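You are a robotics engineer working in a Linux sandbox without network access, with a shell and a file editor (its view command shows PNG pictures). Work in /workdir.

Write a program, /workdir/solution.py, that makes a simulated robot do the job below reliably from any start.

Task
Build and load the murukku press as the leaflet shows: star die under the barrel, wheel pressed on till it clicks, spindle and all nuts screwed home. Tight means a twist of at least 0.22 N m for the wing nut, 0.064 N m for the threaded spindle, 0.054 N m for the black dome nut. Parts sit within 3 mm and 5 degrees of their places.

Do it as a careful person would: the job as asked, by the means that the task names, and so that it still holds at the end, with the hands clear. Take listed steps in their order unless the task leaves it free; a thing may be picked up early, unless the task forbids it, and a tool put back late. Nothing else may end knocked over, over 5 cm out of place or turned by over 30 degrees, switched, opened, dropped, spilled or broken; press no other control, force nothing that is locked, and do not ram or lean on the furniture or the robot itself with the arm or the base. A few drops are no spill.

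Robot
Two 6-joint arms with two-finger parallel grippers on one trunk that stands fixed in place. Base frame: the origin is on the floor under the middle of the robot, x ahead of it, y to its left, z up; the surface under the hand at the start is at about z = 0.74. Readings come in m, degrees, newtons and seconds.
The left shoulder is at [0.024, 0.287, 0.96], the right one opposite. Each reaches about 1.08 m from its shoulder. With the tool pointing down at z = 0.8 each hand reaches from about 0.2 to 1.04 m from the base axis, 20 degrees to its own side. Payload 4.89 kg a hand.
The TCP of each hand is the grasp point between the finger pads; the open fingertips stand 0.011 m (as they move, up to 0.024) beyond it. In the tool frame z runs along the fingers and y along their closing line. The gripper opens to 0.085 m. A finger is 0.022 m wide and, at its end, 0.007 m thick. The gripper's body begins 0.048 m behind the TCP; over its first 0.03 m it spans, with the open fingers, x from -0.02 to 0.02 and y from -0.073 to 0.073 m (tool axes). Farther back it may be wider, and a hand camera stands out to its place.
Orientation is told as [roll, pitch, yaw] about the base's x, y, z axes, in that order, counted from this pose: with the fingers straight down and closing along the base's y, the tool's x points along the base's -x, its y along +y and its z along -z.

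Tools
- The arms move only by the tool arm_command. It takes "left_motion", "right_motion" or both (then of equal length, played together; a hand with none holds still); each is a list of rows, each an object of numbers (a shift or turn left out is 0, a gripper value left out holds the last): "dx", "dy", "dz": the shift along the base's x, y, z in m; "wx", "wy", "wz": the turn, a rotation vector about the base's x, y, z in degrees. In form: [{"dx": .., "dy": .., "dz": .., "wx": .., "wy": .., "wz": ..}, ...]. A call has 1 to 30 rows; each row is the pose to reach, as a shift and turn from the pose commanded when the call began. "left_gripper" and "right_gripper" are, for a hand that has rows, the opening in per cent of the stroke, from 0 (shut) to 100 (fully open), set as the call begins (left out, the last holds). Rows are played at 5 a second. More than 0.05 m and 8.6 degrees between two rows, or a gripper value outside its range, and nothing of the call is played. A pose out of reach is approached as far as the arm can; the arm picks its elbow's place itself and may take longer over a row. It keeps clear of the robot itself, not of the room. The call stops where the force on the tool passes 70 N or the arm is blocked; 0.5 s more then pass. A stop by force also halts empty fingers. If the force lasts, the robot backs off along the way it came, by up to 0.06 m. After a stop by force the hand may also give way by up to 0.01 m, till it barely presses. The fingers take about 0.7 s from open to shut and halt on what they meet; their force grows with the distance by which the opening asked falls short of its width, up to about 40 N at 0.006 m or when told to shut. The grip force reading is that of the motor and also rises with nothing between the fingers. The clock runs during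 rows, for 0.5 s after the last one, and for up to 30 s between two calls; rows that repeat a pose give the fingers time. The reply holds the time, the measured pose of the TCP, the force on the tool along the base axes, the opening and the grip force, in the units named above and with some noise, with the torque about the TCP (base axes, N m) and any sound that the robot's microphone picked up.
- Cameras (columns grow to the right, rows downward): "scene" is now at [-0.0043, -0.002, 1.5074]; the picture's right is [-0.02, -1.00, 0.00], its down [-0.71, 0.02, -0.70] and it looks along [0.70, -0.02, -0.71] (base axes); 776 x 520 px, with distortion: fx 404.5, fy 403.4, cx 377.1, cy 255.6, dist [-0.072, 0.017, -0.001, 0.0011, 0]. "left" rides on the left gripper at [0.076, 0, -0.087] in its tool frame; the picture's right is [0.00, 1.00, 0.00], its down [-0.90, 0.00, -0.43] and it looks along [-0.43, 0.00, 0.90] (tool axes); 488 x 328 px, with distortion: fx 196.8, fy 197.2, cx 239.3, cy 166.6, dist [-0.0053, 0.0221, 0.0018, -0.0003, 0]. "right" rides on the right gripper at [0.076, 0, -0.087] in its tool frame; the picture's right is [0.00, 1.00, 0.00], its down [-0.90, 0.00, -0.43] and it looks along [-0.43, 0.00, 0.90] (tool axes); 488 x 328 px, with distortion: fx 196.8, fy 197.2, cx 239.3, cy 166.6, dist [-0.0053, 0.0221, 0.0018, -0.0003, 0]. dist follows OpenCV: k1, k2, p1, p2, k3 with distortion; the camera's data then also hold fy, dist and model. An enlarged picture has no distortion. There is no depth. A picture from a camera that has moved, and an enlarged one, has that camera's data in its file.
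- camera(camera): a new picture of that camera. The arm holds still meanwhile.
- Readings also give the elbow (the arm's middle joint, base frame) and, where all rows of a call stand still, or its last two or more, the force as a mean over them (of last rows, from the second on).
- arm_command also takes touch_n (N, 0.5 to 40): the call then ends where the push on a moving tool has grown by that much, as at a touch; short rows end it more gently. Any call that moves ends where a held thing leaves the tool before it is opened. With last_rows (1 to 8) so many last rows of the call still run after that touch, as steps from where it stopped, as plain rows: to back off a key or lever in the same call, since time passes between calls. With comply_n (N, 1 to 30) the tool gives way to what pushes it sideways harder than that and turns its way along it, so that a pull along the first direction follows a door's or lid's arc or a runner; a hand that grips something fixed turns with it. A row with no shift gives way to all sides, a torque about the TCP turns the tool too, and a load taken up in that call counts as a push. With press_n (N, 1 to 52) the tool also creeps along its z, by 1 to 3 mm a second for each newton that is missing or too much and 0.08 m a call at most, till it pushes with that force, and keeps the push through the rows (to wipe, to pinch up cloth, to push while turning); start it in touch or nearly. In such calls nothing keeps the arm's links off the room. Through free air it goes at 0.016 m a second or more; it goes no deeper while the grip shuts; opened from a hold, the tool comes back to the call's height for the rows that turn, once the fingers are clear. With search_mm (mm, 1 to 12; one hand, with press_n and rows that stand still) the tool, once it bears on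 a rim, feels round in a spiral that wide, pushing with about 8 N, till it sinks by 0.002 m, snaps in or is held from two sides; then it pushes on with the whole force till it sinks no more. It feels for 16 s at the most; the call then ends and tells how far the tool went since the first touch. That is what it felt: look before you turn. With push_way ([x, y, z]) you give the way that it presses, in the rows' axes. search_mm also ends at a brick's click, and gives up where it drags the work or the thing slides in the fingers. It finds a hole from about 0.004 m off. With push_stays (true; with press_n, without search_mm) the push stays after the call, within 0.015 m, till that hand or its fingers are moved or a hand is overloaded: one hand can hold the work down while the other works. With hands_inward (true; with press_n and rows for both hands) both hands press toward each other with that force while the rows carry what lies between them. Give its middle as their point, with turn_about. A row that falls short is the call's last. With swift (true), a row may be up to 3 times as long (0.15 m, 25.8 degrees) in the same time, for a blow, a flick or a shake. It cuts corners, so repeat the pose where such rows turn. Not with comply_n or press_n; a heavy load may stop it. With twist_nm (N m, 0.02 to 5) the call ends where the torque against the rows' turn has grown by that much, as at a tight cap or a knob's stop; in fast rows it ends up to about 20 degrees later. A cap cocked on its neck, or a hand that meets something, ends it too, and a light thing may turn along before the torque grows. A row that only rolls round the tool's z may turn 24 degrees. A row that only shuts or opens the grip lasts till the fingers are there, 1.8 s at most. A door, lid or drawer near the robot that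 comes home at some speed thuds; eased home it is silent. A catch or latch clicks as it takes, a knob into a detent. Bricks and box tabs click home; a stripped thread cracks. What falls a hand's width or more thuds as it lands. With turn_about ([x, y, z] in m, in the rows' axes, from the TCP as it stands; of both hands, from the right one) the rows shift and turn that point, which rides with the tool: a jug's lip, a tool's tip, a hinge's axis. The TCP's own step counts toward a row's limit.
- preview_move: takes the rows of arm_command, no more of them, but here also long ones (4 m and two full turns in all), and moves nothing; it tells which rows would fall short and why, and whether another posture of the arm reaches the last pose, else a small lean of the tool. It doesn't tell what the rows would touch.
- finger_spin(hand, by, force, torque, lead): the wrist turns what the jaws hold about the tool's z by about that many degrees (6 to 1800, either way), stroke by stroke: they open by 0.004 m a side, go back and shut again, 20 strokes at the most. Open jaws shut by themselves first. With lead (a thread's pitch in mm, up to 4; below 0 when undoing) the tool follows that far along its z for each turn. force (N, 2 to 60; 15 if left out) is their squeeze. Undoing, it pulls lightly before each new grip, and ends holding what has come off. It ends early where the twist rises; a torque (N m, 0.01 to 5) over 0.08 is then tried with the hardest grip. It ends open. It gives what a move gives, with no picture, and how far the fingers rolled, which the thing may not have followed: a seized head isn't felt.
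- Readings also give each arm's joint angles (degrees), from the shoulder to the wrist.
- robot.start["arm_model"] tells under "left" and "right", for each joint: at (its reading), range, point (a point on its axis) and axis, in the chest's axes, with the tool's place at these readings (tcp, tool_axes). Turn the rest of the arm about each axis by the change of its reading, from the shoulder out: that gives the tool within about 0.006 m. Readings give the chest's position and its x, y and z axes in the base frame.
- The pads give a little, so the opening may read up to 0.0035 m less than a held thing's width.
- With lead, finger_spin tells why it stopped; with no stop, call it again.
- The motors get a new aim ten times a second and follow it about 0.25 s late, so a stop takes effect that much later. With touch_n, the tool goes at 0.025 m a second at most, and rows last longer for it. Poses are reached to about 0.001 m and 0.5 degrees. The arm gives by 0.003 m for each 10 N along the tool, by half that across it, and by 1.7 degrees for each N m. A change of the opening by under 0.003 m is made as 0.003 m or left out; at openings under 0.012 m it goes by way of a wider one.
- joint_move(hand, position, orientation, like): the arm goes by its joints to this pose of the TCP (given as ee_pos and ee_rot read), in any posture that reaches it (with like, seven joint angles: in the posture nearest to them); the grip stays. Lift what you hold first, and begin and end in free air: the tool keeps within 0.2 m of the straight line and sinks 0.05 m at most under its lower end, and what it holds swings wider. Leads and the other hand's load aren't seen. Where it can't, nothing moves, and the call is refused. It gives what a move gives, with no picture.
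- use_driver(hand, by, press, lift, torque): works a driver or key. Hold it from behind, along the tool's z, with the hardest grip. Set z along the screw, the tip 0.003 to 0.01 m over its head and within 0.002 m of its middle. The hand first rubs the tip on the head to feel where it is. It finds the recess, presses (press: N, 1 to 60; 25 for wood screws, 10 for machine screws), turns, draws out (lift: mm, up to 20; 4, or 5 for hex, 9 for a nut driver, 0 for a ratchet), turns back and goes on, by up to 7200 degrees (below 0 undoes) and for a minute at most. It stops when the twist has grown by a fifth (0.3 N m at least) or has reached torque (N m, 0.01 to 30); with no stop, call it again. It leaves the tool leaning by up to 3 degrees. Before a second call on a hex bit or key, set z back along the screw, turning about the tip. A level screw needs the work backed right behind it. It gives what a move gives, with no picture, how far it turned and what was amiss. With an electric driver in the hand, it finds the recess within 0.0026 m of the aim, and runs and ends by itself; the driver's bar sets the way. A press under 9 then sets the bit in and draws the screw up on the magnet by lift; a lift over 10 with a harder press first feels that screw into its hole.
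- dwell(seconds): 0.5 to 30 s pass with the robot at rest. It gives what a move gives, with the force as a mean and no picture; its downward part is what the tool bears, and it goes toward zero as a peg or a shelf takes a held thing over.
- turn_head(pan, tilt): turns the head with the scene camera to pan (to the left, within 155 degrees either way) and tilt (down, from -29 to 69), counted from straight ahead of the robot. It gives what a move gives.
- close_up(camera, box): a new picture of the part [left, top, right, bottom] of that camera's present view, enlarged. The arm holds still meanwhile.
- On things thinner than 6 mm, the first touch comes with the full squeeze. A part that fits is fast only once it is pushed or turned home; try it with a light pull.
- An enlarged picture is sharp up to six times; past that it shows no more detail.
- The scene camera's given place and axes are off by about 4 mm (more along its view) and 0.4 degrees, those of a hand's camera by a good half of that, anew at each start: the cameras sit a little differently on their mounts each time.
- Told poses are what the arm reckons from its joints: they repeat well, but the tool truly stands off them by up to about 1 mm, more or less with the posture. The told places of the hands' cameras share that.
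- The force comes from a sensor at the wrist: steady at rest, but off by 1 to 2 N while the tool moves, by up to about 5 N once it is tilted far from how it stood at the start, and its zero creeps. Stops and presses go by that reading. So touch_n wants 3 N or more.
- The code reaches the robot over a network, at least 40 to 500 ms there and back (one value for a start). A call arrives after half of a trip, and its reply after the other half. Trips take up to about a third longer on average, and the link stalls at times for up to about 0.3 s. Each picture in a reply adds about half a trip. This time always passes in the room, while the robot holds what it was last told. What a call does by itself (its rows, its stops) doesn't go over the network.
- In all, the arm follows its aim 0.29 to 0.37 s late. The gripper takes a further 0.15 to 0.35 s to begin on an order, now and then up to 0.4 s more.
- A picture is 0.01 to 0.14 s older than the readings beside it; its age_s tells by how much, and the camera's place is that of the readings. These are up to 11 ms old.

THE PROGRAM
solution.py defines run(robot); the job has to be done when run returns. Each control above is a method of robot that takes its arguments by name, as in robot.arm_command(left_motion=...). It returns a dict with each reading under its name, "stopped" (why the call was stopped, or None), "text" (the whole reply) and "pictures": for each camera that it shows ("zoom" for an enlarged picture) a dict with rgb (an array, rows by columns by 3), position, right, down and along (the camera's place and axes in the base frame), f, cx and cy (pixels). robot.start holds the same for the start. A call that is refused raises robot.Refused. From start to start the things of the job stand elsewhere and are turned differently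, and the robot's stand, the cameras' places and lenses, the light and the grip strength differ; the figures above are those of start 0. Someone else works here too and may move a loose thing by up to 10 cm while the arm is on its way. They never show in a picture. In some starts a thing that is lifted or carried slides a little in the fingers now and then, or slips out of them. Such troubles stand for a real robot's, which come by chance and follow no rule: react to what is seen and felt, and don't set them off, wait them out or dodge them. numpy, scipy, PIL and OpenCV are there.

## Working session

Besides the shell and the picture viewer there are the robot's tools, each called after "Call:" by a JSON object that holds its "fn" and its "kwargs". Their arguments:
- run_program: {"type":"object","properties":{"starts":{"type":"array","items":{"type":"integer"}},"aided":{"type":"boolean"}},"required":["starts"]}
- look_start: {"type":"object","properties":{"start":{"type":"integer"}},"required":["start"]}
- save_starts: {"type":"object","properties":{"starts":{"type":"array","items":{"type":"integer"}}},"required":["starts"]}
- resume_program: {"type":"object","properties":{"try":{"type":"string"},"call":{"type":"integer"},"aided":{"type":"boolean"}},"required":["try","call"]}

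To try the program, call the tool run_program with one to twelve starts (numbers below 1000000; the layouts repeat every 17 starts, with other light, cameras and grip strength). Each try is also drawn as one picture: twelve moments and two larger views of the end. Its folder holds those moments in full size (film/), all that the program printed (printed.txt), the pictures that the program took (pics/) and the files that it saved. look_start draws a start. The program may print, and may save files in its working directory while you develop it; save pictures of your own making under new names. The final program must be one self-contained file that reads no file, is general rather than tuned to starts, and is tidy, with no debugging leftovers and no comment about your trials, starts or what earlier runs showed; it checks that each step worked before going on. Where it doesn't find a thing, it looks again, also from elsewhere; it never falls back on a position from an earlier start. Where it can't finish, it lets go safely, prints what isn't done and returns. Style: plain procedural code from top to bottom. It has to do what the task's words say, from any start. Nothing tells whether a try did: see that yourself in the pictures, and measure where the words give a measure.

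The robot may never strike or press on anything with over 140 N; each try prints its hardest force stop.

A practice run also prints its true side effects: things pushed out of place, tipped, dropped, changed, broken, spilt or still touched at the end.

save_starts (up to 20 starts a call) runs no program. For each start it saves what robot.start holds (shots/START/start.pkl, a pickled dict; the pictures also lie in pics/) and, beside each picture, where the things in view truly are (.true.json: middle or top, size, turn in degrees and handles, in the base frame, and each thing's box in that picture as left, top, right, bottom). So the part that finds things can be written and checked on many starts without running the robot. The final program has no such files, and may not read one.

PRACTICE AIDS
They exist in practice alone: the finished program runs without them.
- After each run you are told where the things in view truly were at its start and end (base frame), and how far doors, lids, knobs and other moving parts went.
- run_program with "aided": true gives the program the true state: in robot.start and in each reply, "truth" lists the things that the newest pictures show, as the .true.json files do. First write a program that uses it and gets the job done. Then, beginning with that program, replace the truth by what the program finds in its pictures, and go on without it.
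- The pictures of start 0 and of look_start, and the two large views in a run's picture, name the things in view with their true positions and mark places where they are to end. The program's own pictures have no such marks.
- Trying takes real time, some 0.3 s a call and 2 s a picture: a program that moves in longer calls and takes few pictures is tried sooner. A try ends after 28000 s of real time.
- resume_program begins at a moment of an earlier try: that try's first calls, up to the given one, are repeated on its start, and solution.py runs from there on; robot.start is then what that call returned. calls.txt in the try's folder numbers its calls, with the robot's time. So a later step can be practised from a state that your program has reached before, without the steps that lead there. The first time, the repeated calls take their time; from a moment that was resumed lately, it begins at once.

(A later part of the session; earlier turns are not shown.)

```bash
cd /workdir && cat src/f_move.py src/g_look.py
```

```text
# ---------------------------------------------------------------- moving

class Trouble(Exception):
    """Something didn't go as it should."""


class Jam(Trouble):
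    """Trouble with a part that stands in its thread and can't be taken out for another try."""


PARKED = {"left": shift(0.42, 0.55, 1.12) @ DOWN, "right": shift(0.42, -0.55, 1.12) @ DOWN}
ROW_KEYS = ("dx", "dy", "dz", "wx", "wy", "wz")
AMPLE, ARM_GIVE = 20 * MM, 0.3 * MM


def tool_of(cell, hand):
    T = shift(*cell.now[hand + "_ee_pos"])
    T[:3, :3] = Rotation.from_euler("xyz", cell.now[hand + "_ee_rot"], degrees=True).as_matrix()
    return T @ DOWN


def width_of(cell, hand):
    return cell.now[hand + "_width"]


def play(cell, hand, poses, width=None, **options):
    """One call of the arm through these poses; gives the reason for a stop, if there was one."""
    start = cell.aim[hand]
    rows = (np.r_[pose[:3, 3] - start[:3, 3], turn_between(start, pose)] for pose in poses)
    options[hand + "_motion"] = [dict(zip(ROW_KEYS, map(float, row))) for row in rows]
    if width is not None:
        options[hand + "_gripper"] = float(np.interp(width / MM, (0, 20.8, 43.2, 85.3), (0, 25, 50, 100)))
    try:
        cell.now = cell.robot.arm_command(**options)
    except cell.robot.Refused as refusal:
        cell.aim[hand] = tool_of(cell, hand)
        raise Trouble(f"a move was refused ({refusal})")
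    cell.heard += str(cell.now.get("heard") or "")
    tool = tool_of(cell, hand)
    if cell.now["stopped"] or "search_mm" in options:
        cell.aim[hand] = tool
    elif "press_n" in options:
        cell.aim[hand] = moved_to(poses[-1], (*poses[-1][:2, 3], tool[2, 3] - ARM_GIVE * options["press_n"]))
    else:
        cell.aim[hand] = poses[-1]
    return cell.now["stopped"]


def follow(cell, hand, poses, width=None, **options):
    for first in range(0, len(poses), 30):
        stop = play(cell, hand, poses[first:first + 30], None if first else width, **options)
        if stop:
            return stop
    return None


def part_way(A, B, share):
    return shift(*share * (B[:3, 3] - A[:3, 3])) @ turned_about(A, A[:3, 3], share * turn_between(A, B))


def straight(A, B, step, degrees=6):
    """Poses along the straight way from A to B."""
    count = int(max(np.linalg.norm(B[:3, 3] - A[:3, 3]) / step, np.linalg.norm(turn_between(A, B)) / degrees)) + 1
    return [part_way(A, B, share) for share in np.arange(1, count + 1) / count]


def slide(cell, hand, *goals, step=12 * MM, **options):
    """Moves straight to each of the goals in turn."""
    corners = [cell.aim[hand], *goals]
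    return follow(cell, hand, [pose for A, B in zip(corners, goals) for pose in straight(A, B, step) + [B]], **options)


def set_width(cell, hand, width):
    play(cell, hand, [cell.aim[hand]], width)


def obstacles(cell, without=()):
    clouds = [apply(thing.pose, KINDS[thing.name].cloud) for thing in cell.things if not any(
        thing is other for other in without)]
    return cKDTree(np.concatenate([cell.fixed] + clouds), balanced_tree=False, compact_nodes=False)


def clearance(cell, tree, hand, tool, width, load=np.zeros((0, 3))):
    """The room to spare round the arm, its gripper and the points of its load; below 0 it won't do."""
    q = joints_for(hand, tool)
    if q is None:
        return -1.0
    frames = arm_frames(hand, q)
    elbow, wrist, centre = (T[:3, 3] for T in frames[1:4])
    side = frames[0][:3, 1] * (1 if hand == "right" else -1)
    knee = wrist + WRIST_SIDE * side
    links = [(elbow, wrist), (wrist - 0.02 * side, knee), (knee + 0.2 * (knee - centre), centre),
             (centre - 0.02 * tool[:3, 2], centre + 0.07 * tool[:3, 2])]
    groups = [(apply(tool, np.concatenate([apply(frame, FINGER_POINTS) for frame in finger_frames(width)])), 1.6 * MM),
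              (apply(tool, BODY_POINTS), 9 * MM), (apply(tool, load), 1.6 * MM),
              (np.concatenate([between(a, b, 0.03) for a, b in links]), 60 * MM)]
    room = min(np.min(points[:, 2] - ground(cell, points), initial=1) - margin for points, margin in groups)
    for points, margin in groups:
        if room > 0 and len(points):
            room = min(room, tree.query(points, distance_upper_bound=margin + min(room, AMPLE))[0].min() - margin)
    return min(room, AMPLE)


def leg(hand, A, B):
    """Poses close together from A to B, turning as the joints would, and straight if the arm's reach allows."""
    start, end = joints_for(hand, A, 8), joints_for(hand, B, 8)
    count = int(max(np.linalg.norm(B[:3, 3] - A[:3, 3]) / (10 * MM), np.abs(end - start).sum() / 3.4)) + 1
    shares = np.arange(1, count + 1) / count
    swung = [arm_frames(hand, start + share * (end - start))[-1] for share in shares]
    direct = [moved_to(T, A[:3, 3] + share * (B[:3, 3] - A[:3, 3])) for T, share in zip(swung, shares)]
    return direct if all(joints_for(hand, T) is not None for T in direct[::3]) else swung


def raised(hand, tool, height, front=None):
    """The tool at this height, drawn back to the front line if one is given, and as far as its reach needs."""
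    home = unit((sided(hand, shift(*SHOULDER))[:3, 3] - tool[:3, 3]) * (1, 1, 0))
    x, y, _ = tool[:3, 3]
    poses = (moved_to(tool, (min(x, front or x), y, height) + back * home) for back in np.arange(0, 0.2, 0.02))
    return next((pose for pose in poses if joints_for(hand, pose) is not None), tool)


def rows_along(start, legs):
    """Thins the poses of the legs out to rows, with a pause at each corner."""
    rows = [start]
    for poses in legs:
        for pose, after in zip(poses, poses[1:]):
            if (np.linalg.norm(after[:3, 3] - rows[-1][:3, 3]) > 40 * MM
                    or np.linalg.norm(turn_between(rows[-1], after)) > 7):
                rows.append(pose)
        rows += [poses[-1]] * 2
    return rows[1:]


def travel(cell, hand, goal, width=None):
    """Takes the hand, with what it holds, to the goal by the shortest way that keeps clear of everything."""
    other = HANDS[hand == "left"]
    if goal is not PARKED[hand] and np.linalg.norm(tool_of(cell, other)[:3, 3] - PARKED[other][:3, 3]) > 0.02:
        travel(cell, other, PARKED[other])
    start, held = tool_of(cell, hand), cell.held if cell.held and cell.held.hand == hand else None
    if joints_for(hand, start, 8) is None or joints_for(hand, goal, 8) is None:
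        raise Trouble("a pose is out of reach")
    tree = obstacles(cell, [held.thing] if held else [])
    load = apply(inverse(held.grasp), KINDS[held.thing.name].sparse) if held else np.zeros((0, 3))
    opening = max(width_of(cell, hand), width or 0)
    ends = min(clearance(cell, tree, hand, pose, opening, load) for pose in (start, goal))
    routes = [[start, goal]]
    for rise in (0, 0.03, 0.07, 0.12, 0.18):
        height, front = max(start[2, 3], goal[2, 3]) + rise, cell.base[0, 3] - 0.16
        up, over = (raised(hand, pose, height) for pose in (start, goal))
        before = [raised(hand, pose, height, front) for pose in (start, goal)]
        routes += [[start, up, over, goal], [start, up, *before, over, goal]]
    best = (np.inf, None)
    for route in routes:
        corners = [B for A, B in zip([None] + route, route) if A is None or not np.allclose(A, B, atol=1e-5)]
        cost = sum(np.linalg.norm(B[:3, 3] - A[:3, 3]) + 0.02 for A, B in zip(corners, corners[1:]))
        legs = [leg(hand, A, B) for A, B in zip(corners, corners[1:])] if cost < best[0] else []
        for pose in itertools.chain(*legs):
            room = clearance(cell, tree, hand, pose, opening, load)
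            cost += np.inf if room < min(ends - MM, 0) else 0.1 * (1 - max(room, 0) / AMPLE) ** 2
            if cost >= best[0]:
                break
        best = min(best, (cost, legs), key=lambda pair: pair[0])
    if best[1] is None:
        raise Trouble("there is no clear way for the arm")
    stop = follow(cell, hand, rows_along(start, best[1]), width) if best[1] else None
    if stop:
        raise Trouble(f"the arm was stopped on its way ({stop})")
    cell.aim[hand] = part_way(cell.aim[hand], tool_of(cell, hand), 0.5)


# ---------------------------------------------------------------- looking

HAND_PICTURE = {"f": 197.0, "centre": np.array([239.3, 166.6]), "rgb": np.zeros((328, 488, 0))}


def box_round(view, points):
    """The part of the view, in its proportions, that shows these points."""
    size = np.array(view["rgb"].shape[1::-1]) - 1
    pixels = np.clip(project(view, points), 0, size)
    half = size / 2 * np.clip(np.max(np.ptp(pixels, axis=0) / size), 1 / 6, 1)
    middle = np.clip((pixels.min(0) + pixels.max(0)) / 2, half, size - half)
    return [int(round(value)) for value in (*(middle - half), *(middle + half))]


def gripper_blocks(tool, width):
    return [(FINGER, tool @ frame) for frame in finger_frames(width)]


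def photo(cell, hand, points, without=None):
    """An enlarged picture of the points from the hand's camera."""
    tool = tool_of(cell, hand)
    frame = box_round(HAND_PICTURE | {"eye": tool @ CAMERA @ cell.lens[hand]}, points)
    picture = cell.robot.close_up(camera=hand, box=frame)["pictures"]["zoom"]
    return make_view(picture, cell.lens[hand], gripper_blocks(tool, width_of(cell, hand))) | {"hand": hand}


def around(point, size):
    return point + size * unit(grid(1, 1, 1, 1))


def calibrate(cell, hand):
    """Finds roughly how the camera sits on its mount, from where it sees the open finger pads."""
    if width_of(cell, hand) < STROKE - MM:
        set_width(cell, hand, STROKE)
    tool = tool_of(cell, hand)
    views = [photo(cell, hand, around(apply(tool, MM * np.array([5, side * 46, -8])), 27 * MM)) | {"blocks": []}
             for side in SIDES]
    guesses = [tool @ shift(z=z * MM) for z in range(-6, 7, 2)]
    seen, _, share = locate(views, PAD_EDGES, guesses, grid(7, 6, 1, 0.5), 0.4 * MM, 5, (2, 2, 3, 0.2, 0.2, 0.2),
                            CAMERA)
    if share < 0.6:
        raise Trouble(f"the {hand} camera doesn't show its fingers")
    cell.lens[hand] = inverse(views[0]["eye"]) @ tool @ inverse(seen) @ views[0]["eye"]
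    return [(view | {"eye": view["eye"] @ cell.lens[hand]}, PAD_EDGES, tool) for view in views]


def adjust(cell, pads, views):
    """Fits the base's pose and both cameras' mounts together to the pictures of the pads and of the base."""
    def corrected(view, x):
        return view | {"eye": view["eye"] @ nudge(x[6:12] if view["hand"] == "left" else x[12:])}

    def scenes(x):
        return [(corrected(view, x), *rest) for view, *rest in pads + [(view, BASE, cell.base @ nudge(x)) for view in views]]

    x, _ = refine(scenes, (4, 4, 4, 0.1, 0.1, 0.5) + (2, 2, 2, 0.4, 0.4, 0.4) * 2, (8, 6, 4, 3, 3, 2, 2, 2))
    cell.base = cell.base @ nudge(x)
    cell.lens = {"left": cell.lens["left"] @ nudge(x[6:12]), "right": cell.lens["right"] @ nudge(x[12:])}
    note_fixtures(cell)
    return [corrected(view, x) for view in views]


def scene_view(cell, points=None):
    picture = cell.robot.camera(camera="scene")["pictures"]["scene"]
    if points is not None:
        picture = cell.robot.close_up(camera="scene", box=box_round(make_view(picture), points))["pictures"]["zoom"]
    return make_view(picture)


def find_base(cell, mat_height):
    """The green base and the leaflet's stand, as the head sees them."""
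    view = scene_view(cell, [(x, y, mat_height) for x in (0.5, 1.1) for y in (-0.55, 0.55)])
    _, _, stats, middles = cv2.connectedComponentsWithStats(colour_mask(view, "green").astype(np.uint8))
    for patch in np.argsort(-stats[1:, 4])[:4] + 1:
        point = at_height(view, middles[patch], mat_height + 20 * MM) - 20 * MM * Z
        guesses = [shift(*point) @ turn(Z, yaw) for yaw in range(-45, 46, 5)]
        base, _, share = locate([view], BASE, guesses, grid(30, 30, 0, 2), 2 * MM, 3, (5, 5, 1, 0.1, 0.1, 4))
        if share > 0.5:
            cell.base = base
            view = scene_view(cell, apply(base, [(0.1, -0.5, 0), (0.1, 0.6, 0), (0.45, 0.6, 0.3)]))
            guesses = [base @ shift(0.2, y, -0.009) @ turn(Z, yaw) @ turn(Y, 32)
                       for y in (-0.25, 0, 0.25) for yaw in range(-30, 31, 5)]
            cell.leaflet = locate([view], LEAFLET, guesses, grid(100, 140, 0, 5), 5 * MM, 6, (10, 10, 0.1, 0.1, 3, 5))[0]
            return True
    return False


def note_fixtures(cell):
    cell.fixed = np.r_[apply(cell.base, surface(BASE + HOLDERS, 2 * MM)), apply(cell.leaflet, surface(LEAFLET_ROOM, 7 * MM))]


def take_bearings(cell):
    for pan in (None, 0, 25, -25):
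        if pan is not None:
            cell.now = cell.robot.turn_head(pan=pan, tilt=45)
        if find_base(cell, TABLE_HEIGHT + BOARD_THICKNESS):
            return note_fixtures(cell)
    raise Trouble("the base of the press isn't to be seen")


def survey(cell, back=0.135, height=0.33, stations=(0.42, 0.14)):
    """Both hands fly over the board; gives their pictures."""
    views = []
    for hand, side in zip(HANDS, SIDES):
        for y in side * np.array(stations):
            spot = apply(cell.base, (-back, y, height))
            poses = (moved_to(turn(Y, -lean) @ DOWN, spot) for lean in range(4, 50, 4))
            travel(cell, hand, next(pose for pose in poses if joints_for(hand, pose) is not None), STROKE)
            for ends in ((-0.28, -0.04), (-0.1, 0.2)):
                views.append(photo(cell, hand, apply(cell.base, [(x, y + dy, 0) for x in ends for dy in (-0.2, 0.2)])))
    return views


def viewpoints(cell, hand, points, without, yaw):
    """Two poses from which the hand's camera sees the points well, and from different sides."""
    middle, tree, blocks = points.mean(0), obstacles(cell), scenery(cell, without)
    choices = []
    for slant, side in [(8, 180)] + list(itertools.product((22, 38), (180, 140, 220, 100, 260, 50, 310))):
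        way = (turn(Z, side) @ turn(Y, slant))[:3, 2]
        shown = np.mean(~np.any([hidden(shape, apply(inverse(pose), points), apply(inverse(pose), middle + 0.3 * way))
                                 for shape, pose in blocks], 0))
        for distance, lean in itertools.product((0.23, 0.28, 0.34, 0.42), (-10, 0, 10, 20, 30)):
            tool = turn(Y, -lean) @ turn(Z, yaw) @ DOWN
            tool = moved_to(tool, middle + distance * way - (tool @ CAMERA)[:3, 3])
            u, v = project(HAND_PICTURE | {"eye": tool @ CAMERA}, middle)
            if 80 < u < 400 and 55 < v < 190 and clearance(cell, tree, hand, tool, STROKE) > 12 * MM:
                choices.append((shown - 1.5 * distance - 0.001 * abs(side - 180), way, tool))
                break
    pairs = [(a[0] + b[0] + 0.02 * min(angle(a[1], b[1]), 32), a[2], b[2]) for a, b in itertools.combinations(choices, 2)]
    if not pairs:
        raise Trouble("there is no place to look from")
    here = tool_of(cell, hand)[:3, 3]
    return sorted(max(pairs, key=lambda pair: pair[0])[1:], key=lambda tool: np.linalg.norm(tool[:3, 3] - here))


def nearer_hand(cell, point):
    """The hand on the point's side; near the middle, the one that is at work."""
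    busy = [hand for hand in HANDS if np.linalg.norm(tool_of(cell, hand)[:3, 3] - PARKED[hand][:3, 3]) > 0.02]
    return busy[0] if busy and abs(point[1]) < 0.08 else HANDS[int(point[1] < 0)]


def two_views(cell, points, size, without=None, hand=None, yaw=0):
    middle = points.mean(0)
    hand, views = hand or nearer_hand(cell, middle), []
    for tool in viewpoints(cell, hand, points, without, yaw):
        travel(cell, hand, tool, STROKE)
        view = photo(cell, hand, around(middle, size))
        views.append(view | {"blocks": view["blocks"] + scenery(cell, without)})
    return views


def views_of(cell, thing):
    part = KINDS[thing.name]
    points = apply(thing.pose, part.sparse[::len(part.sparse) // 40])
    return prepared(two_views(cell, points, 1.15 * part.radius + 14 * MM, thing), part, middle_of(thing))


def read_slots(views, die):
    """Notes whether a steel die has slots rather than holes, and lays its y axis along them."""
    span = MM * np.arange(-16, 16.1, 0.25)
    floor = apply(die.pose, np.dstack([*np.meshgrid(span, span), np.full((len(span),) * 2, 3 * MM)]))
    view = max(views, key=lambda view: unit(view["eye"][:3, 3] - die.pose[:3, 3]) @ die.pose[:3, 2])
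    gy, gx = np.gradient(sample(view["tone"], project(view, floor)).mean(2))
    inside = np.hypot(*np.meshgrid(span, span)) < 16 * MM
    grain = np.sum((gx + 1j * gy)[inside] ** 2) / np.sum((gx ** 2 + gy ** 2)[inside])
    die.slotted = abs(grain) > 0.5
    die.pose = die.pose @ turn(Z, np.degrees(np.angle(grain)) / 2)


def read_tab(views, pan):
    """The pan is nearly square: its black tab tells which way round it lies."""
    shape = KINDS[pan.name].shape
    poses = [locate(views, shape, [pan.pose @ turn(Z, yaw)], grid(3, 3, 2, 1), MM, 1, (2, 2, 1, 1, 1, 2))[0]
             for yaw in (0, 90, 180, 270)]
    pan.pose = max(poses, key=lambda pose: agreement(views, shape[1:2], pose)[0])


def read_chamfers(views, barrel, expected):
    """The barrel's foot is chamfered outside and its mouth inside; expected counts for a little."""
    part = KINDS[barrel.name]
    fits = [locate(views, part.shape, [pose], grid(2, 2, 2, 0.5), 0.5 * MM, 1, (2, 2, 2, 1, 1, 1))
            for pose in (barrel.pose, flipped(part, barrel.pose))]
    barrel.pose = max(fits, key=lambda fit: fit[1] + 20 * fit[0][:3, 2] @ expected)[0]


def inspect(cell, thing):
    """Measures a loose part from close by; False if it isn't where it was thought to be."""
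    part, views, middle = KINDS[thing.name], views_of(cell, thing), middle_of(thing)
    guesses, expected = resting_poses(cell, part, middle, 6) + [thing.pose], thing.pose[:3, 2] * thing.placed
    pose, _, share = locate(views, part.shape, guesses, grid(10, 10, 2, 1), MM, 8, (3, 3, 0.7, 2, 2, 5))
    if share < part.clear + 0.05 and colour_share(views, part, pose) > 0.25 * part.fill:
        other = locate(views, part.shape, tumbled_poses(cell, part, middle), grid(14, 14, 10, 1), MM, 8)
        pose, _, share = other if other[2] > max(share, part.clear) + 0.08 else (pose, None, share)
    if share < part.clear:
        return False
    thing.pose = flipped(part, pose) if part.either_way and pose[:3, 2] @ (Z - 0.3 * X) < 0 else pose
    if thing.name == "catch pan":
        read_tab(views, thing)
    if thing.name == "barrel":
        read_chamfers(views, thing, expected)
    level = settled(cell, part, thing.pose)
    thing.level = level is not None
    if thing.level:
        pose = locate(views, part.shape, [level], grid(4, 4, 1, 0.5), 0.6 * MM, 1, (2, 2, 0.5, 0.01, 0.01, 2))[0]
        thing.pose = moved_to(pose, (*pose[:2, 3], (level[2, 3] + pose[2, 3]) / 2))
    if thing.name == "steel die":
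        read_slots(views, thing)
    return True


def find(cell, name):
    """A loose part of this kind, freshly measured. One that isn't in its place is searched for."""
    searches = [{}, {"back": 0.04, "height": 0.31, "stations": (0.5, 0.27, 0.04)},
                {"back": 0.24, "height": 0.3, "stations": (0.33, 0.05)}]
    cell.mistaken = []
    while True:
        for thing in [thing for thing in cell.things if thing.name == name and not thing.fitted]:
            if inspect(cell, thing):
                return thing
            cell.things = [other for other in cell.things if other is not thing]
            cell.mistaken.append((name, middle_of(thing)))
        if not searches:
            raise Trouble(f"the {name} isn't to be found")
        spot_parts(cell, survey(cell, **searches.pop(0)))


def get_ready(cell):
    """Measures the cameras, the base and all the parts that can be seen."""
    pads = []
    for hand in HANDS:
        pads += calibrate(cell, hand)
        follow(cell, hand, rows_along(tool_of(cell, hand), [leg(hand, tool_of(cell, hand), PARKED[hand])]))
    take_bearings(cell)
    wide, close = survey(cell), []
    cell.base = locate(wide, BASE, [cell.base], grid(12, 12, 9, 1.5), 1.3 * MM, 1, (4, 4, 4, 0.1, 0.1, 1))[0]
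    note_fixtures(cell)
    for hand, yaw in (("right", 0), ("right", -110), ("left", 0), ("left", 110)):
        views = two_views(cell, apply(cell.base, MM * circle(40, DECK_TOP + 5, 12)), 0.1, hand=hand, yaw=yaw)
        close += [view | {"blocks": view["blocks"][:2]} for view in views]
    cell.base = locate(close, BASE, [cell.base], grid(3, 3, 4, 1), MM, 1, (3, 3, 3, 0.1, 0.1, 0.5))[0]
    spot_parts(cell, adjust(cell, pads, wide + close)[:len(wide)])
```

```bash
cd /workdir && cat src/h_handle.py src/i_screw.py
```

```text
# ---------------------------------------------------------------- planning grasps

ANY_TILT, SMALL_TILT = range(0, 181, 5), range(0, 31, 5)
BACK_OFF, SHORT_BACK_OFF, RELEASE_GAP = 45 * MM, 22 * MM, 7 * MM


def seat(pose, yaws=ALL_ROUND, entry=0, drop=0, slack=1.5, tilts=SMALL_TILT, grips=None, way_in=None, thread=None,
         back_off=BACK_OFF):
    """A place for a part. It comes by the points of way_in, is guided over the last entry mm and is let go
    drop mm above the place, or up to slack mm higher; tilts are the allowed angles between the fingers and its axis."""
    return SimpleNamespace(pose=pose, yaws=yaws, entry=entry * MM, drop=drop * MM, slack=slack * MM, tilts=tilts,
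                           grips=grips, thread=thread, back_off=back_off,
                           way_in=MM * np.array(way_in or [(0, 0, entry + 35), (0, 0, entry + 7)]))


def grasps(part, place):
    """(cost, tool pose on the part, width, bite), cheapest first."""
    found = []
    for (rank, (point, width, bite, sides)), tilt in itertools.product(enumerate(part.grips[:place.grips]), place.tilts):
        for way, aside, side in itertools.product(SIDES[:1 + (tilt > 0)], (0, 4, -4)[:1 + 2 * (tilt > 0)], sides):
            grasp = shift(*MM * np.array(point)) @ turn(Z, side) @ turn(Y, way * tilt) @ DOWN
            found.append((tilt / 25 + 0.5 * rank + abs(aside) / 20,
                          grasp @ shift(aside * MM, 0, bite * MM - fingertip(width * MM)), width * MM, bite * MM))
    return sorted(found, key=lambda choice: choice[0])


def pinch(points):
    """Where pads that end at z = 0 and close along y meet these points: the lowest and highest y, and how far
    from square they bear; None if that won't hold."""
    outside = np.hypot(np.maximum(np.abs(points[:, 0]) - 5.5 * MM, 0), np.maximum(points[:, 2] + 5.5 * MM, 0)) - 5.5 * MM
    near, wider = points[outside < -1.5 * MM], points[outside < 1.5 * MM]
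    if not len(near) or not 6 * MM < np.ptp(near[:, 1]) < 65 * MM:
        return None
    low, high = near[:, 1].min(), near[:, 1].max()
    one, other = (near[np.abs(near[:, 1] - side) < 0.4 * MM][:, ::2] for side in (low, high))
    skew = np.linalg.norm(np.max([one.min(0) - other.max(0), other.min(0) - one.max(0), (0, 0)], 0)) / (high - low)
    slope = max(low - wider[:, 1].min(), wider[:, 1].max() - high) / (3 * MM)
    return (low, high, skew + slope) if skew + slope < 0.3 else None


def rough_grasps(part, pose):
    """Grasps across the part just as it lies, which do for moving it to a better place."""
    points, found = apply(pose, part.cloud), []
    for yaw, lean, cant in itertools.product(range(0, 360, 10), (0, 20, -20, 40, -40), (0, 15, -15, 30, -30)):
        frame = shift(*apply(pose, part.middle)) @ turn(Z, yaw) @ turn(X, cant) @ turn(Y, lean) @ DOWN
        local = apply(inverse(frame), points)
        for aside, bite in itertools.product(MM * np.array([0, 5, -5, 10, -10]), MM * np.array([6, 3, 0])):
            if contact := pinch(local - (aside, 0, bite)):
                low, high, skew = contact
                grasp = inverse(pose) @ frame @ shift(aside, (low + high) / 2, bite - fingertip(high - low))
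                found.append((6 * skew + (abs(lean) + abs(cant)) / 60 + (abs(aside) - bite) / (10 * MM), grasp, high - low, 0))
    return sorted(found, key=lambda choice: choice[0])


def awkwardness(cell, tree, hand, stations):
    """How ill the arm suits these (tool, width) pairs; infinite if one of them won't do."""
    joints = [joints_for(hand, tool) for tool, _ in stations]
    if any(q is None for q in joints):
        return np.inf
    room = AMPLE
    for tool, width in stations:
        room = min(room, clearance(cell, tree, hand, tool, width))
        if room < 0:
            return np.inf
    return (0.6 * max(1 - room / (5 * MM), 0) + max(1 - min(q[2] for q in joints) / 25, 0)
            + 0.3 * (joints[0][5] / 170) ** 4 + 0.5 * (angle(stations[0][0][:3, 2], -Z) / 45) ** 2)


def taking(cell, tree, hand, thing, tool, width, opening):
    """The awkwardness of reaching for a part and lifting it."""
    back = BACK_OFF if thing.lift else SHORT_BACK_OFF
    stations = [(tool, width)] + [(tool @ shift(z=-share * back), opening) for share in (0, 0.3, 0.6, 1)]
    return awkwardness(cell, tree, hand, stations + [(shift(z=thing.lift) @ tool, width)])


def leaving(cell, tree, hand, place, tool, width):
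    """The awkwardness of bringing a part to its seat, turning it there if it screws, and drawing back."""
    last = shift(z=place.drop - (place.thread.length if place.thread else 0)) @ tool
    stations = [(last, width)] + [(shift(*step) @ tool, width) for step in place.way_in]
    stations += [(last @ shift(z=-back), width + RELEASE_GAP) for back in np.linspace(0, place.back_off, 3)]
    stations += [(turned_about(shift(*place.way_in[-1]) @ tool, place.pose[:3, 3], place.pose[:3, 2], degrees), width)
                 for degrees in (-65, 65) if place.thread]
    return awkwardness(cell, tree, hand, stations)


def open_goals(cell, thing, seats, without=()):
    """The (seat, pose) pairs to which no loose part bars the way."""
    loose = [apply(other.pose, KINDS[other.name].cloud) for other in cell.things
             if not other.fitted and not any(other is spared for spared in (thing, *without))]
    tree = cKDTree(np.concatenate(loose + [np.zeros((1, 3))]))
    goals = [(place, place.pose @ turn(Z, yaw)) for place in seats for yaw in place.yaws]
    return [(place, goal) for place, goal in goals if all(
        tree.query(apply(goal, KINDS[thing.name].sparse) + step, distance_upper_bound=5 * MM)[0].min() > 4 * MM
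        for step in [*between(place.way_in[0], place.way_in[-1] * (1, 1, 0) + place.way_in[0] * Z, 15 * MM),
                     place.way_in[-1]])]


def plan_move(cell, thing, seats, without=(), rough=False):
    """The best hand, grasp and seat for taking the part straight to one of the seats, or None."""
    part, tree, goals = KINDS[thing.name], obstacles(cell, [thing, *without]), open_goals(cell, thing, seats, without)
    own, known, best = cKDTree(part.cloud), {}, SimpleNamespace(cost=np.inf)

    def fits(grasp, opening):
        points = np.concatenate([apply(frame, FINGER_POINTS) for frame in finger_frames(opening)] + [BODY_POINTS])
        return all(own.query(apply(grasp @ shift(z=-back * MM), points), distance_upper_bound=2 * MM)[0].min() > 1.6 * MM
                   for back in (0, 12, 24))

    for cost, grasp, width, bite in (rough_grasps(part, thing.pose) if rough else grasps(part, seats[0])) if goals else ():
        tool = thing.pose @ grasp
        if cost >= best.cost:
            break
        for hand, gap in itertools.product(HANDS if tool[2, 2] < -0.4 else (), (14 * MM, RELEASE_GAP)):
            so_far = cost + 0.4 * (gap == RELEASE_GAP)
            so_far += taking(cell, tree, hand, thing, tool, width, width + gap) if so_far < best.cost else 0
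            for place, goal in goals if so_far < best.cost and fits(grasp, width + RELEASE_GAP) else ():
                key = (hand, id(place), width, tuple(np.round(goal @ grasp, 4).flat))
                if key not in known:
                    known[key] = leaving(cell, tree, hand, place, goal @ grasp, width)
                total = so_far + known[key]
                total += 0.1 * np.linalg.norm(turn_between(tool, goal @ grasp)) / 180 if total < best.cost else 0
                if total < best.cost:
                    best = SimpleNamespace(cost=total, thing=thing, hand=hand, grasp=grasp, width=width, bite=bite,
                                           opening=width + gap, place=place, goal=goal, aloft=False, way_out=[])
    return best if best.cost < np.inf else None


# ---------------------------------------------------------------- picking and placing

def view_of_part(cell, hand, thing, size):
    part = KINDS[thing.name]
    view = photo(cell, hand, around(middle_of(thing), part.radius + size))
    return view | {"blocks": view["blocks"] + scenery(cell, thing)}


def pick(cell, plan):
    """Goes to the part, makes sure that it is still there, grips it and lifts it."""
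    thing, hand, part = plan.thing, plan.hand, KINDS[plan.thing.name]
    travel(cell, hand, thing.pose @ plan.grasp @ shift(z=-BACK_OFF), plan.opening)
    views = prepared([view_of_part(cell, hand, thing, 10 * MM)], part, middle_of(thing))
    pose, _, share = locate(views, part.shape, [thing.pose], grid(4, 4, 0, 0.5), 0.5 * MM, 1, (1.5, 1.5, 0.1, 0.1, 0.1, 1))
    if share < part.clear - 0.1:
        raise Trouble(f"the {thing.name} isn't where it was")
    thing.pose = pose
    tool = pose @ plan.grasp
    slide(cell, hand, tool @ shift(z=-0.7 * BACK_OFF), tool, step=5 * MM, touch_n=5)
    if np.linalg.norm(tool_of(cell, hand)[:3, 3] - tool[:3, 3]) > 2 * MM:
        slide(cell, hand, tool, step=3 * MM, touch_n=5)
    if np.linalg.norm(tool_of(cell, hand)[:3, 3] - tool[:3, 3]) > 2.5 * MM:
        slide(cell, hand, tool @ shift(z=-BACK_OFF))
        raise Trouble(f"the fingers met something on their way to the {thing.name}")
    if plan.bite < 0:
        slide(cell, hand, tool @ shift(z=4 * MM), step=0.7 * MM, touch_n=3)
        slide(cell, hand, tool_of(cell, hand) @ shift(z=-0.8 * MM))
    off = inverse(tool) @ tool_of(cell, hand)
    plan.grasp = plan.grasp @ shift(off[0, 3], 0, off[2, 3]) @ turn(Y, turn_between(np.eye(4), off)[1])
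    set_width(cell, hand, plan.width - part.give if part.give else 0)
    cell.held = plan
    check_grip(cell)
    thing.pose = tool_of(cell, hand) @ inverse(plan.grasp)
    plan.looks = view_of_part(cell, hand, thing, 18 * MM), thing.pose
    plan.aloft = True
    slide(cell, hand, shift(z=thing.lift) @ tool, step=8 * MM)
    check_grip(cell)


def holds_something(cell):
    return width_of(cell, cell.held.hand) > 1.5 * MM and cell.now[cell.held.hand + "_grasp_force"] > 1.5


def check_grip(cell):
    plan = cell.held
    surplus = width_of(cell, plan.hand) - plan.width + KINDS[plan.thing.name].give
    if not holds_something(cell) or not -5 * MM < surplus < 3 * MM:
        raise Trouble(f"the fingers don't hold the {plan.thing.name}")


def has_slid(cell, view):
    """Whether the held part has moved in the hand's picture since it was gripped."""
    before, pose = cell.held.looks
    point, reach = pose[:3, 3], 15
    scale = max(0.3 * MM / pixel_size(before, point), 1)
    part, fingers = (cv2.dilate(covered(before, blocks), disc(before, point, 2.5 * MM))
                     for blocks in ([(KINDS[cell.held.thing.name].shape, pose)], before["blocks"][:2]))
    zoom = view["f"] / before["f"]
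    tone = cv2.warpAffine(view["tone"], np.c_[zoom * np.eye(2), view["centre"] - zoom * before["centre"]],
                          part.shape[::-1], flags=cv2.WARP_INVERSE_MAP | cv2.INTER_LINEAR, borderMode=cv2.BORDER_REPLICATE)
    old, new = edge_field(before, scale), edge_field({"tone": tone}, scale)
    old *= cv2.resize(np.float32(part > fingers), old.shape[1::-1])[..., None]
    match = cv2.matchTemplate(np.pad(new, ((reach, reach), (reach, reach), (0, 0))), old, cv2.TM_CCORR)
    moved = np.linalg.norm(np.array(np.unravel_index(match.argmax(), match.shape)) - reach)
    L(f'slid {moved * scale * pixel_size(before, point) / MM:.1f} {match.max() / np.sum(old * old):.2f} {match[reach, reach] / np.sum(old * old):.2f}')
    return moved * scale * pixel_size(before, point) > MM and match.max() > 1.15 * match[reach, reach]


def sight(cell):
    """One picture shows whether the part has slid in the fingers, and how far the press is off its noted place."""
    plan = cell.held
    plan.thing.pose = tool_of(cell, plan.hand) @ inverse(plan.grasp)
    view = view_of_part(cell, plan.hand, plan.thing, 18 * MM)
    if has_slid(cell, view):
        raise Trouble(f"the {plan.thing.name} has slid in the fingers")
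    view["blocks"].append((KINDS[plan.thing.name].shape, plan.thing.pose))
    standing = [(BASE, cell.base)] + [(KINDS[thing.name].shape, thing.pose) for thing in cell.things if thing.fitted]
    x, _ = refine(lambda x: [(view | {"eye": shift(*-x * MM) @ view["eye"]}, *item) for item in standing],
                  (1, 1, 0.4), (8, 6, 4, 3, 2))
    L('base off',x)
    return x * MM


def height_over(cell, goal):
    """How high the held part is above this pose."""
    return (tool_of(cell, cell.held.hand) @ inverse(cell.held.grasp))[2, 3] - goal[2, 3]


def sink(cell, goal, depth, force):
    """Lowers the held part straight down to depth above the goal; whether it got there."""
    hand, enough = cell.held.hand, max(depth, 0) + cell.held.place.slack
    if height_over(cell, goal) > enough:
        slide(cell, hand, shift(z=depth - height_over(cell, goal)) @ cell.aim[hand], step=4 * MM, touch_n=force)
        check_grip(cell)
    return height_over(cell, goal) <= enough


def feel_way_in(cell, goal, depth):
    """The held part has landed on a rim. The hand feels round for the hole; the spindle, which would swing
    in the fingers, is lifted and tried again close by."""
    hand = cell.held.hand
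    if cell.held.thing.name != "spindle":
        play(cell, hand, [cell.aim[hand]] * 3, press_n=8, search_mm=5, push_way=[0, 0, -1])
        return sink(cell, goal, depth, 10)
    landed = cell.aim[hand]
    across = turn(Z, heading(landed[:3, 1]))[:3, :3]
    for spot in ((0, 2.2), (0, -2.2), (2, 0), (-2, 0), (0, 4.4), (0, -4.4), (2, 3), (2, -3), (-2, -3), (-2, 3)):
        aside = MM * across @ (*spot, 0)
        slide(cell, hand, shift(z=4 * MM) @ cell.aim[hand], shift(*aside + 3 * MM * Z) @ landed)
        if sink(cell, goal, depth, 4):
            slide(cell, hand, shift(*-aside) @ cell.aim[hand], step=MM)
            return True
    return False


def lower(cell, goal):
    """Lowers the held part into its place."""
    hand, place = cell.held.hand, cell.held.place
    end = place.drop or -place.slack
    inside = max(place.entry - 5 * MM - place.slack, end)
    slide(cell, hand, shift(z=inside) @ goal @ cell.held.grasp, step=3 * MM, touch_n=4)
    check_grip(cell)
    for depth, force in ((inside, 4), (end, 8)):
        if not (sink(cell, goal, depth, force) or place.entry and feel_way_in(cell, goal, depth)):
            raise Trouble(f"the {cell.held.thing.name} doesn't go in")


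def let_go(cell):
    plan = cell.held
    set_width(cell, plan.hand, max(plan.width, width_of(cell, plan.hand)) + RELEASE_GAP)
    cell.held = None
    slide(cell, plan.hand, cell.aim[plan.hand] @ shift(z=-plan.place.back_off))


def bring(cell):
    """Carries the held part to just before its place, and gives the place as the hand's camera sees it."""
    plan = cell.held
    travel(cell, plan.hand, shift(*plan.place.way_in[0]) @ plan.goal @ plan.grasp)
    check_grip(cell)
    goal = shift(*sight(cell)) @ plan.goal
    way_in = [shift(*step) @ goal @ plan.grasp for step in plan.place.way_in]
    plan.way_out = way_in[::-1]
    if slide(cell, plan.hand, *way_in, step=8 * MM):
        raise Trouble(f"the {plan.thing.name} was stopped on its way in")
    return goal


def note_place(plan):
    """Notes that the part is where the plan takes it."""
    plan.thing.pose, plan.thing.placed = plan.goal, True
    plan.thing.lift = max(LIFT, plan.place.entry + 15 * MM)


def put(cell):
    lower(cell, bring(cell))
    note_place(cell.held)
    let_go(cell)


def set_down(cell):
    """Lowers the held part onto a clear place till it touches."""
    plan = cell.held
    travel(cell, plan.hand, shift(*plan.place.way_in[0]) @ plan.goal @ plan.grasp)
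    for _ in range(3):
        if height_over(cell, plan.goal) > 1.5 * MM:
            slide(cell, plan.hand, shift(z=-1.5 * MM) @ plan.goal @ plan.grasp, step=4 * MM, touch_n=4)
    note_place(plan)
    let_go(cell)


def seated(cell, thing):
    """Whether the part is seen to be where it was put."""
    part, wanted, views = KINDS[thing.name], thing.pose, views_of(cell, thing)
    guesses = [wanted @ turn(Z, yaw) for yaw in (range(0, part.spin, 5) if thing.name in ("wing nut", "wheel") else [0])]
    pose, _, share = locate(views, part.shape, guesses, grid(4, 4, 4, 0.7), 0.7 * MM, 1, (2, 2, 2, 3, 3, 3))
    L('seated?', thing.name, f'share {share:.2f} colour {colour_share(views, part, pose):.2f}', (pose[:3,3]-wanted[:3,3])/MM, f'{angle(pose[:3, 2], Z):.1f}')
    off = np.abs(pose[:3, 3] - wanted[:3, 3])
    if share > part.clear - 0.1:
        thing.pose = pose
    return share > part.clear - 0.1 and off[:2].max() < 2.5 * MM and off[2] < 3.5 * MM and angle(pose[:3, 2], Z) < 4.5


# ---------------------------------------------------------------- screwing and pressing

def thread(pitch, torque, opening, winged=False, turns=6):
    """A thread of this pitch (mm), to be done up till the twist has grown by torque;
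    between strokes the fingers open to opening (mm)."""
    return SimpleNamespace(pitch=pitch * MM, length=turns * pitch * MM, degrees=360 * turns, torque=torque,
                           opening=opening * MM, winged=winged)


def free_turn(plan, way):
    """How far the arm can turn the part from its goal, anticlockwise for way 1 and clockwise for -1."""
    goal = shift(*plan.place.way_in[-1]) @ plan.goal
    blocked = (a for a in range(5, 360, 5) if joints_for(plan.hand, goal @ turn(Z, way * a) @ plan.grasp) is None)
    return max(next(blocked, 360) - 10, 0)


def stroke(cell, screw, end, width=None, step=22, pause=0, **options):
    """Turns the hand about the screw's axis till it stands at end (degrees clockwise). With the fingers
    shut it follows the thread down, and the turn is counted. Gives the reason for a stop."""
    plan, idle = cell.held, bool(width)
    step = step if angle(plan.grasp[:3, 2], -Z) < 1 else min(step, 8)

    def tool_at(degrees):
        turned = screw.turned + (0 if idle else degrees - screw.at)
        return screw.axis @ turn(Z, -degrees) @ shift(z=-min(screw.pitch * turned / 360, screw.length)) @ plan.grasp

    poses = [tool_at(degrees) for degrees in np.linspace(screw.at, end, int(abs(end - screw.at) / step) + 2)]
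    stop = follow(cell, plan.hand, [cell.aim[plan.hand]] * (width is not None) + poses + poses[-1:] * pause, width, **options)
    tool = tool_of(cell, plan.hand)
    reached = wrap(heading(tool_at(0)[:3, 1]) - heading(tool[:3, 1]) - 170) + 170
    if idle and stop:
        raise Trouble(f"the hand was stopped while turning back ({stop})")
    if not idle:
        if not holds_something(cell):
            raise Trouble(f"the fingers don't hold the {plan.thing.name}")
        screw.axis = shift(*0.5 * (tool - tool_at(reached))[:2, 3]) @ screw.axis
        screw.turned += reached - screw.at
        L('stroke', f'{reached:.0f} {screw.turned:.0f}', rel(tool @ inverse(plan.grasp)), stop and stop[:20], cell.now[plan.hand+'_torque'])
    screw.at = reached
    return stop


def has_taken(cell):
    """A light pull tells whether the thread holds the part."""
    hand = cell.held.hand
    slack, pulls = tool_of(cell, hand), []
    for rise in (0.8, 3.3):
        play(cell, hand, [shift(z=rise * MM) @ slack] * 4)
        pulls.append(-cell.now[hand + "_force"][2])
    L('pull', pulls)
    play(cell, hand, [slack] * 2)
    return pulls[1] - pulls[0] > 2.5


def start_thread(cell):
    """Sets the held part on its thread and turns it under a light push till the thread takes it."""
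    plan = cell.held
    plan.goal = plan.goal @ turn(Z, free_turn(plan, 1))
    for _ in range(3):
        goal = bring(cell)
        lower(cell, goal)
        centre = apply(tool_of(cell, plan.hand) @ inverse(plan.grasp), (0, 0, 0))
        screw = SimpleNamespace(**vars(plan.place.thread), axis=moved_to(goal, (*centre[:2], goal[2, 3])), at=0, turned=0)
        stroke(cell, screw, min(free_turn(plan, -1), 180), step=8, twist_nm=0.25, press_n=5, push_way=[0, 0, -1])
        if has_taken(cell):
            return screw
        slide(cell, plan.hand, shift(*plan.place.way_in[-1]) @ goal @ turn(Z, -screw.at) @ plan.grasp, step=5 * MM)
    raise Trouble(f"the thread doesn't take the {plan.thing.name}")


def take_anew(cell, screw):
    """Lets go of a part that stands in its thread and takes it again, if the arm can do so more upright."""
    thing = cell.held.thing
    plan = plan_move(cell, thing, [seat(screw.axis, [0], way_in=[(0, 0, 0)], thread=screw, back_off=SHORT_BACK_OFF)])
    if plan and angle(plan.grasp[:3, 2], -Z) < angle(cell.held.grasp[:3, 2], -Z) - 4:
        let_go(cell)
        plan.goal = screw.axis = screw.axis @ turn(Z, free_turn(plan, 1))
        tool = screw.axis @ shift(z=-screw.pitch * screw.turned / 360) @ plan.grasp
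        travel(cell, plan.hand, tool @ shift(z=-SHORT_BACK_OFF), screw.opening)
        slide(cell, plan.hand, tool, step=5 * MM)
        cell.held, screw.at = plan, 0


def twist_at(cell, screw, end, width=None):
    """Turns the hand to end and reads the twist there."""
    stroke(cell, screw, end, width, step=22 if width else 10, pause=3)
    return cell.now[cell.held.hand + "_torque"] @ screw.axis[:3, 2]


def turn_home(cell, screw):
    """Turns the part in quick strokes till it is nearly home, then step by step till the twist is well over the one
    that is wanted. On a round part the pads slide before the twist gets too great."""
    span, near = free_turn(cell.held, -1), screw.degrees - 30
    lap, guard = (180, {"twist_nm": 0.2}) if screw.winged else (span, {})
    while screw.turned < near - 5:
        if screw.at > lap - 2:
            stroke(cell, screw, screw.at - lap, screw.opening)
        if stroke(cell, screw, min(lap, screw.at + near - screw.turned), 0, **guard):
            break
    while screw.turned < screw.degrees + 720:
        zero, twists = twist_at(cell, screw, screw.at % 180 if screw.winged else 0, screw.opening), [0, 0]
        set_width(cell, cell.held.hand, 0)
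        while screw.at < span - 20:
            step = 20 if not screw.winged else 10 if twists[-1] < 0.07 else 4
            twists.append(twist_at(cell, screw, screw.at + step) - zero)
            L('twist', f'{screw.turned:.0f} {twists[-1]:.2f}')
            if (twists[-1] if screw.winged else np.median(twists[-3:])) > screw.torque:
                if screw.turned < screw.degrees - 270:
                    raise Trouble(f"the {cell.held.thing.name} has stuck before it is home")
                return
    raise Trouble(f"the {cell.held.thing.name} doesn't get tight")


def screw_in(cell):
    thing, screw = cell.held.thing, start_thread(cell)
    thing.pose, thing.lift, cell.held.aloft = screw.axis, 0, False
    try:
        if not screw.winged:
            take_anew(cell, screw)
        turn_home(cell, screw)
    except Trouble as trouble:
        raise Jam(trouble)
    thing.pose = moved_to(cell.base, screw.axis[:3, 3]) @ shift(z=-screw.length)
    let_go(cell)


def clicked(cell):
    return "snap" in cell.heard or "click" in cell.heard


def press_on(cell, plan):
    """The fingertips press on the wheel's hub, astride the spindle's end, till it clicks."""
    hand, gap, tool = plan.hand, 13 * MM, moved_to(plan.goal @ plan.grasp, (0, 0, 0))
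    tips = apply(tool, np.concatenate([apply(frame, FINGER_POINTS) for frame in finger_frames(gap)]))
    lowest = tips[tips[:, 2] < tips[:, 2].min() + 0.5 * MM].mean(0)
    tool = moved_to(tool, apply(plan.thing.pose, (0, 0, 18 * MM)) - lowest)
    slide(cell, hand, shift(z=15 * MM) @ tool, width=gap)
    cell.heard = ""
    slide(cell, hand, shift(z=-3 * MM) @ tool, step=3 * MM, touch_n=4)
    for force in (22, 30, 38):
        if not clicked(cell):
            play(cell, hand, [cell.aim[hand]] * 8, press_n=force, push_way=[0, 0, -1])
    slide(cell, hand, shift(z=20 * MM) @ tool)
    if not clicked(cell):
        raise Trouble("the wheel doesn't click")
```

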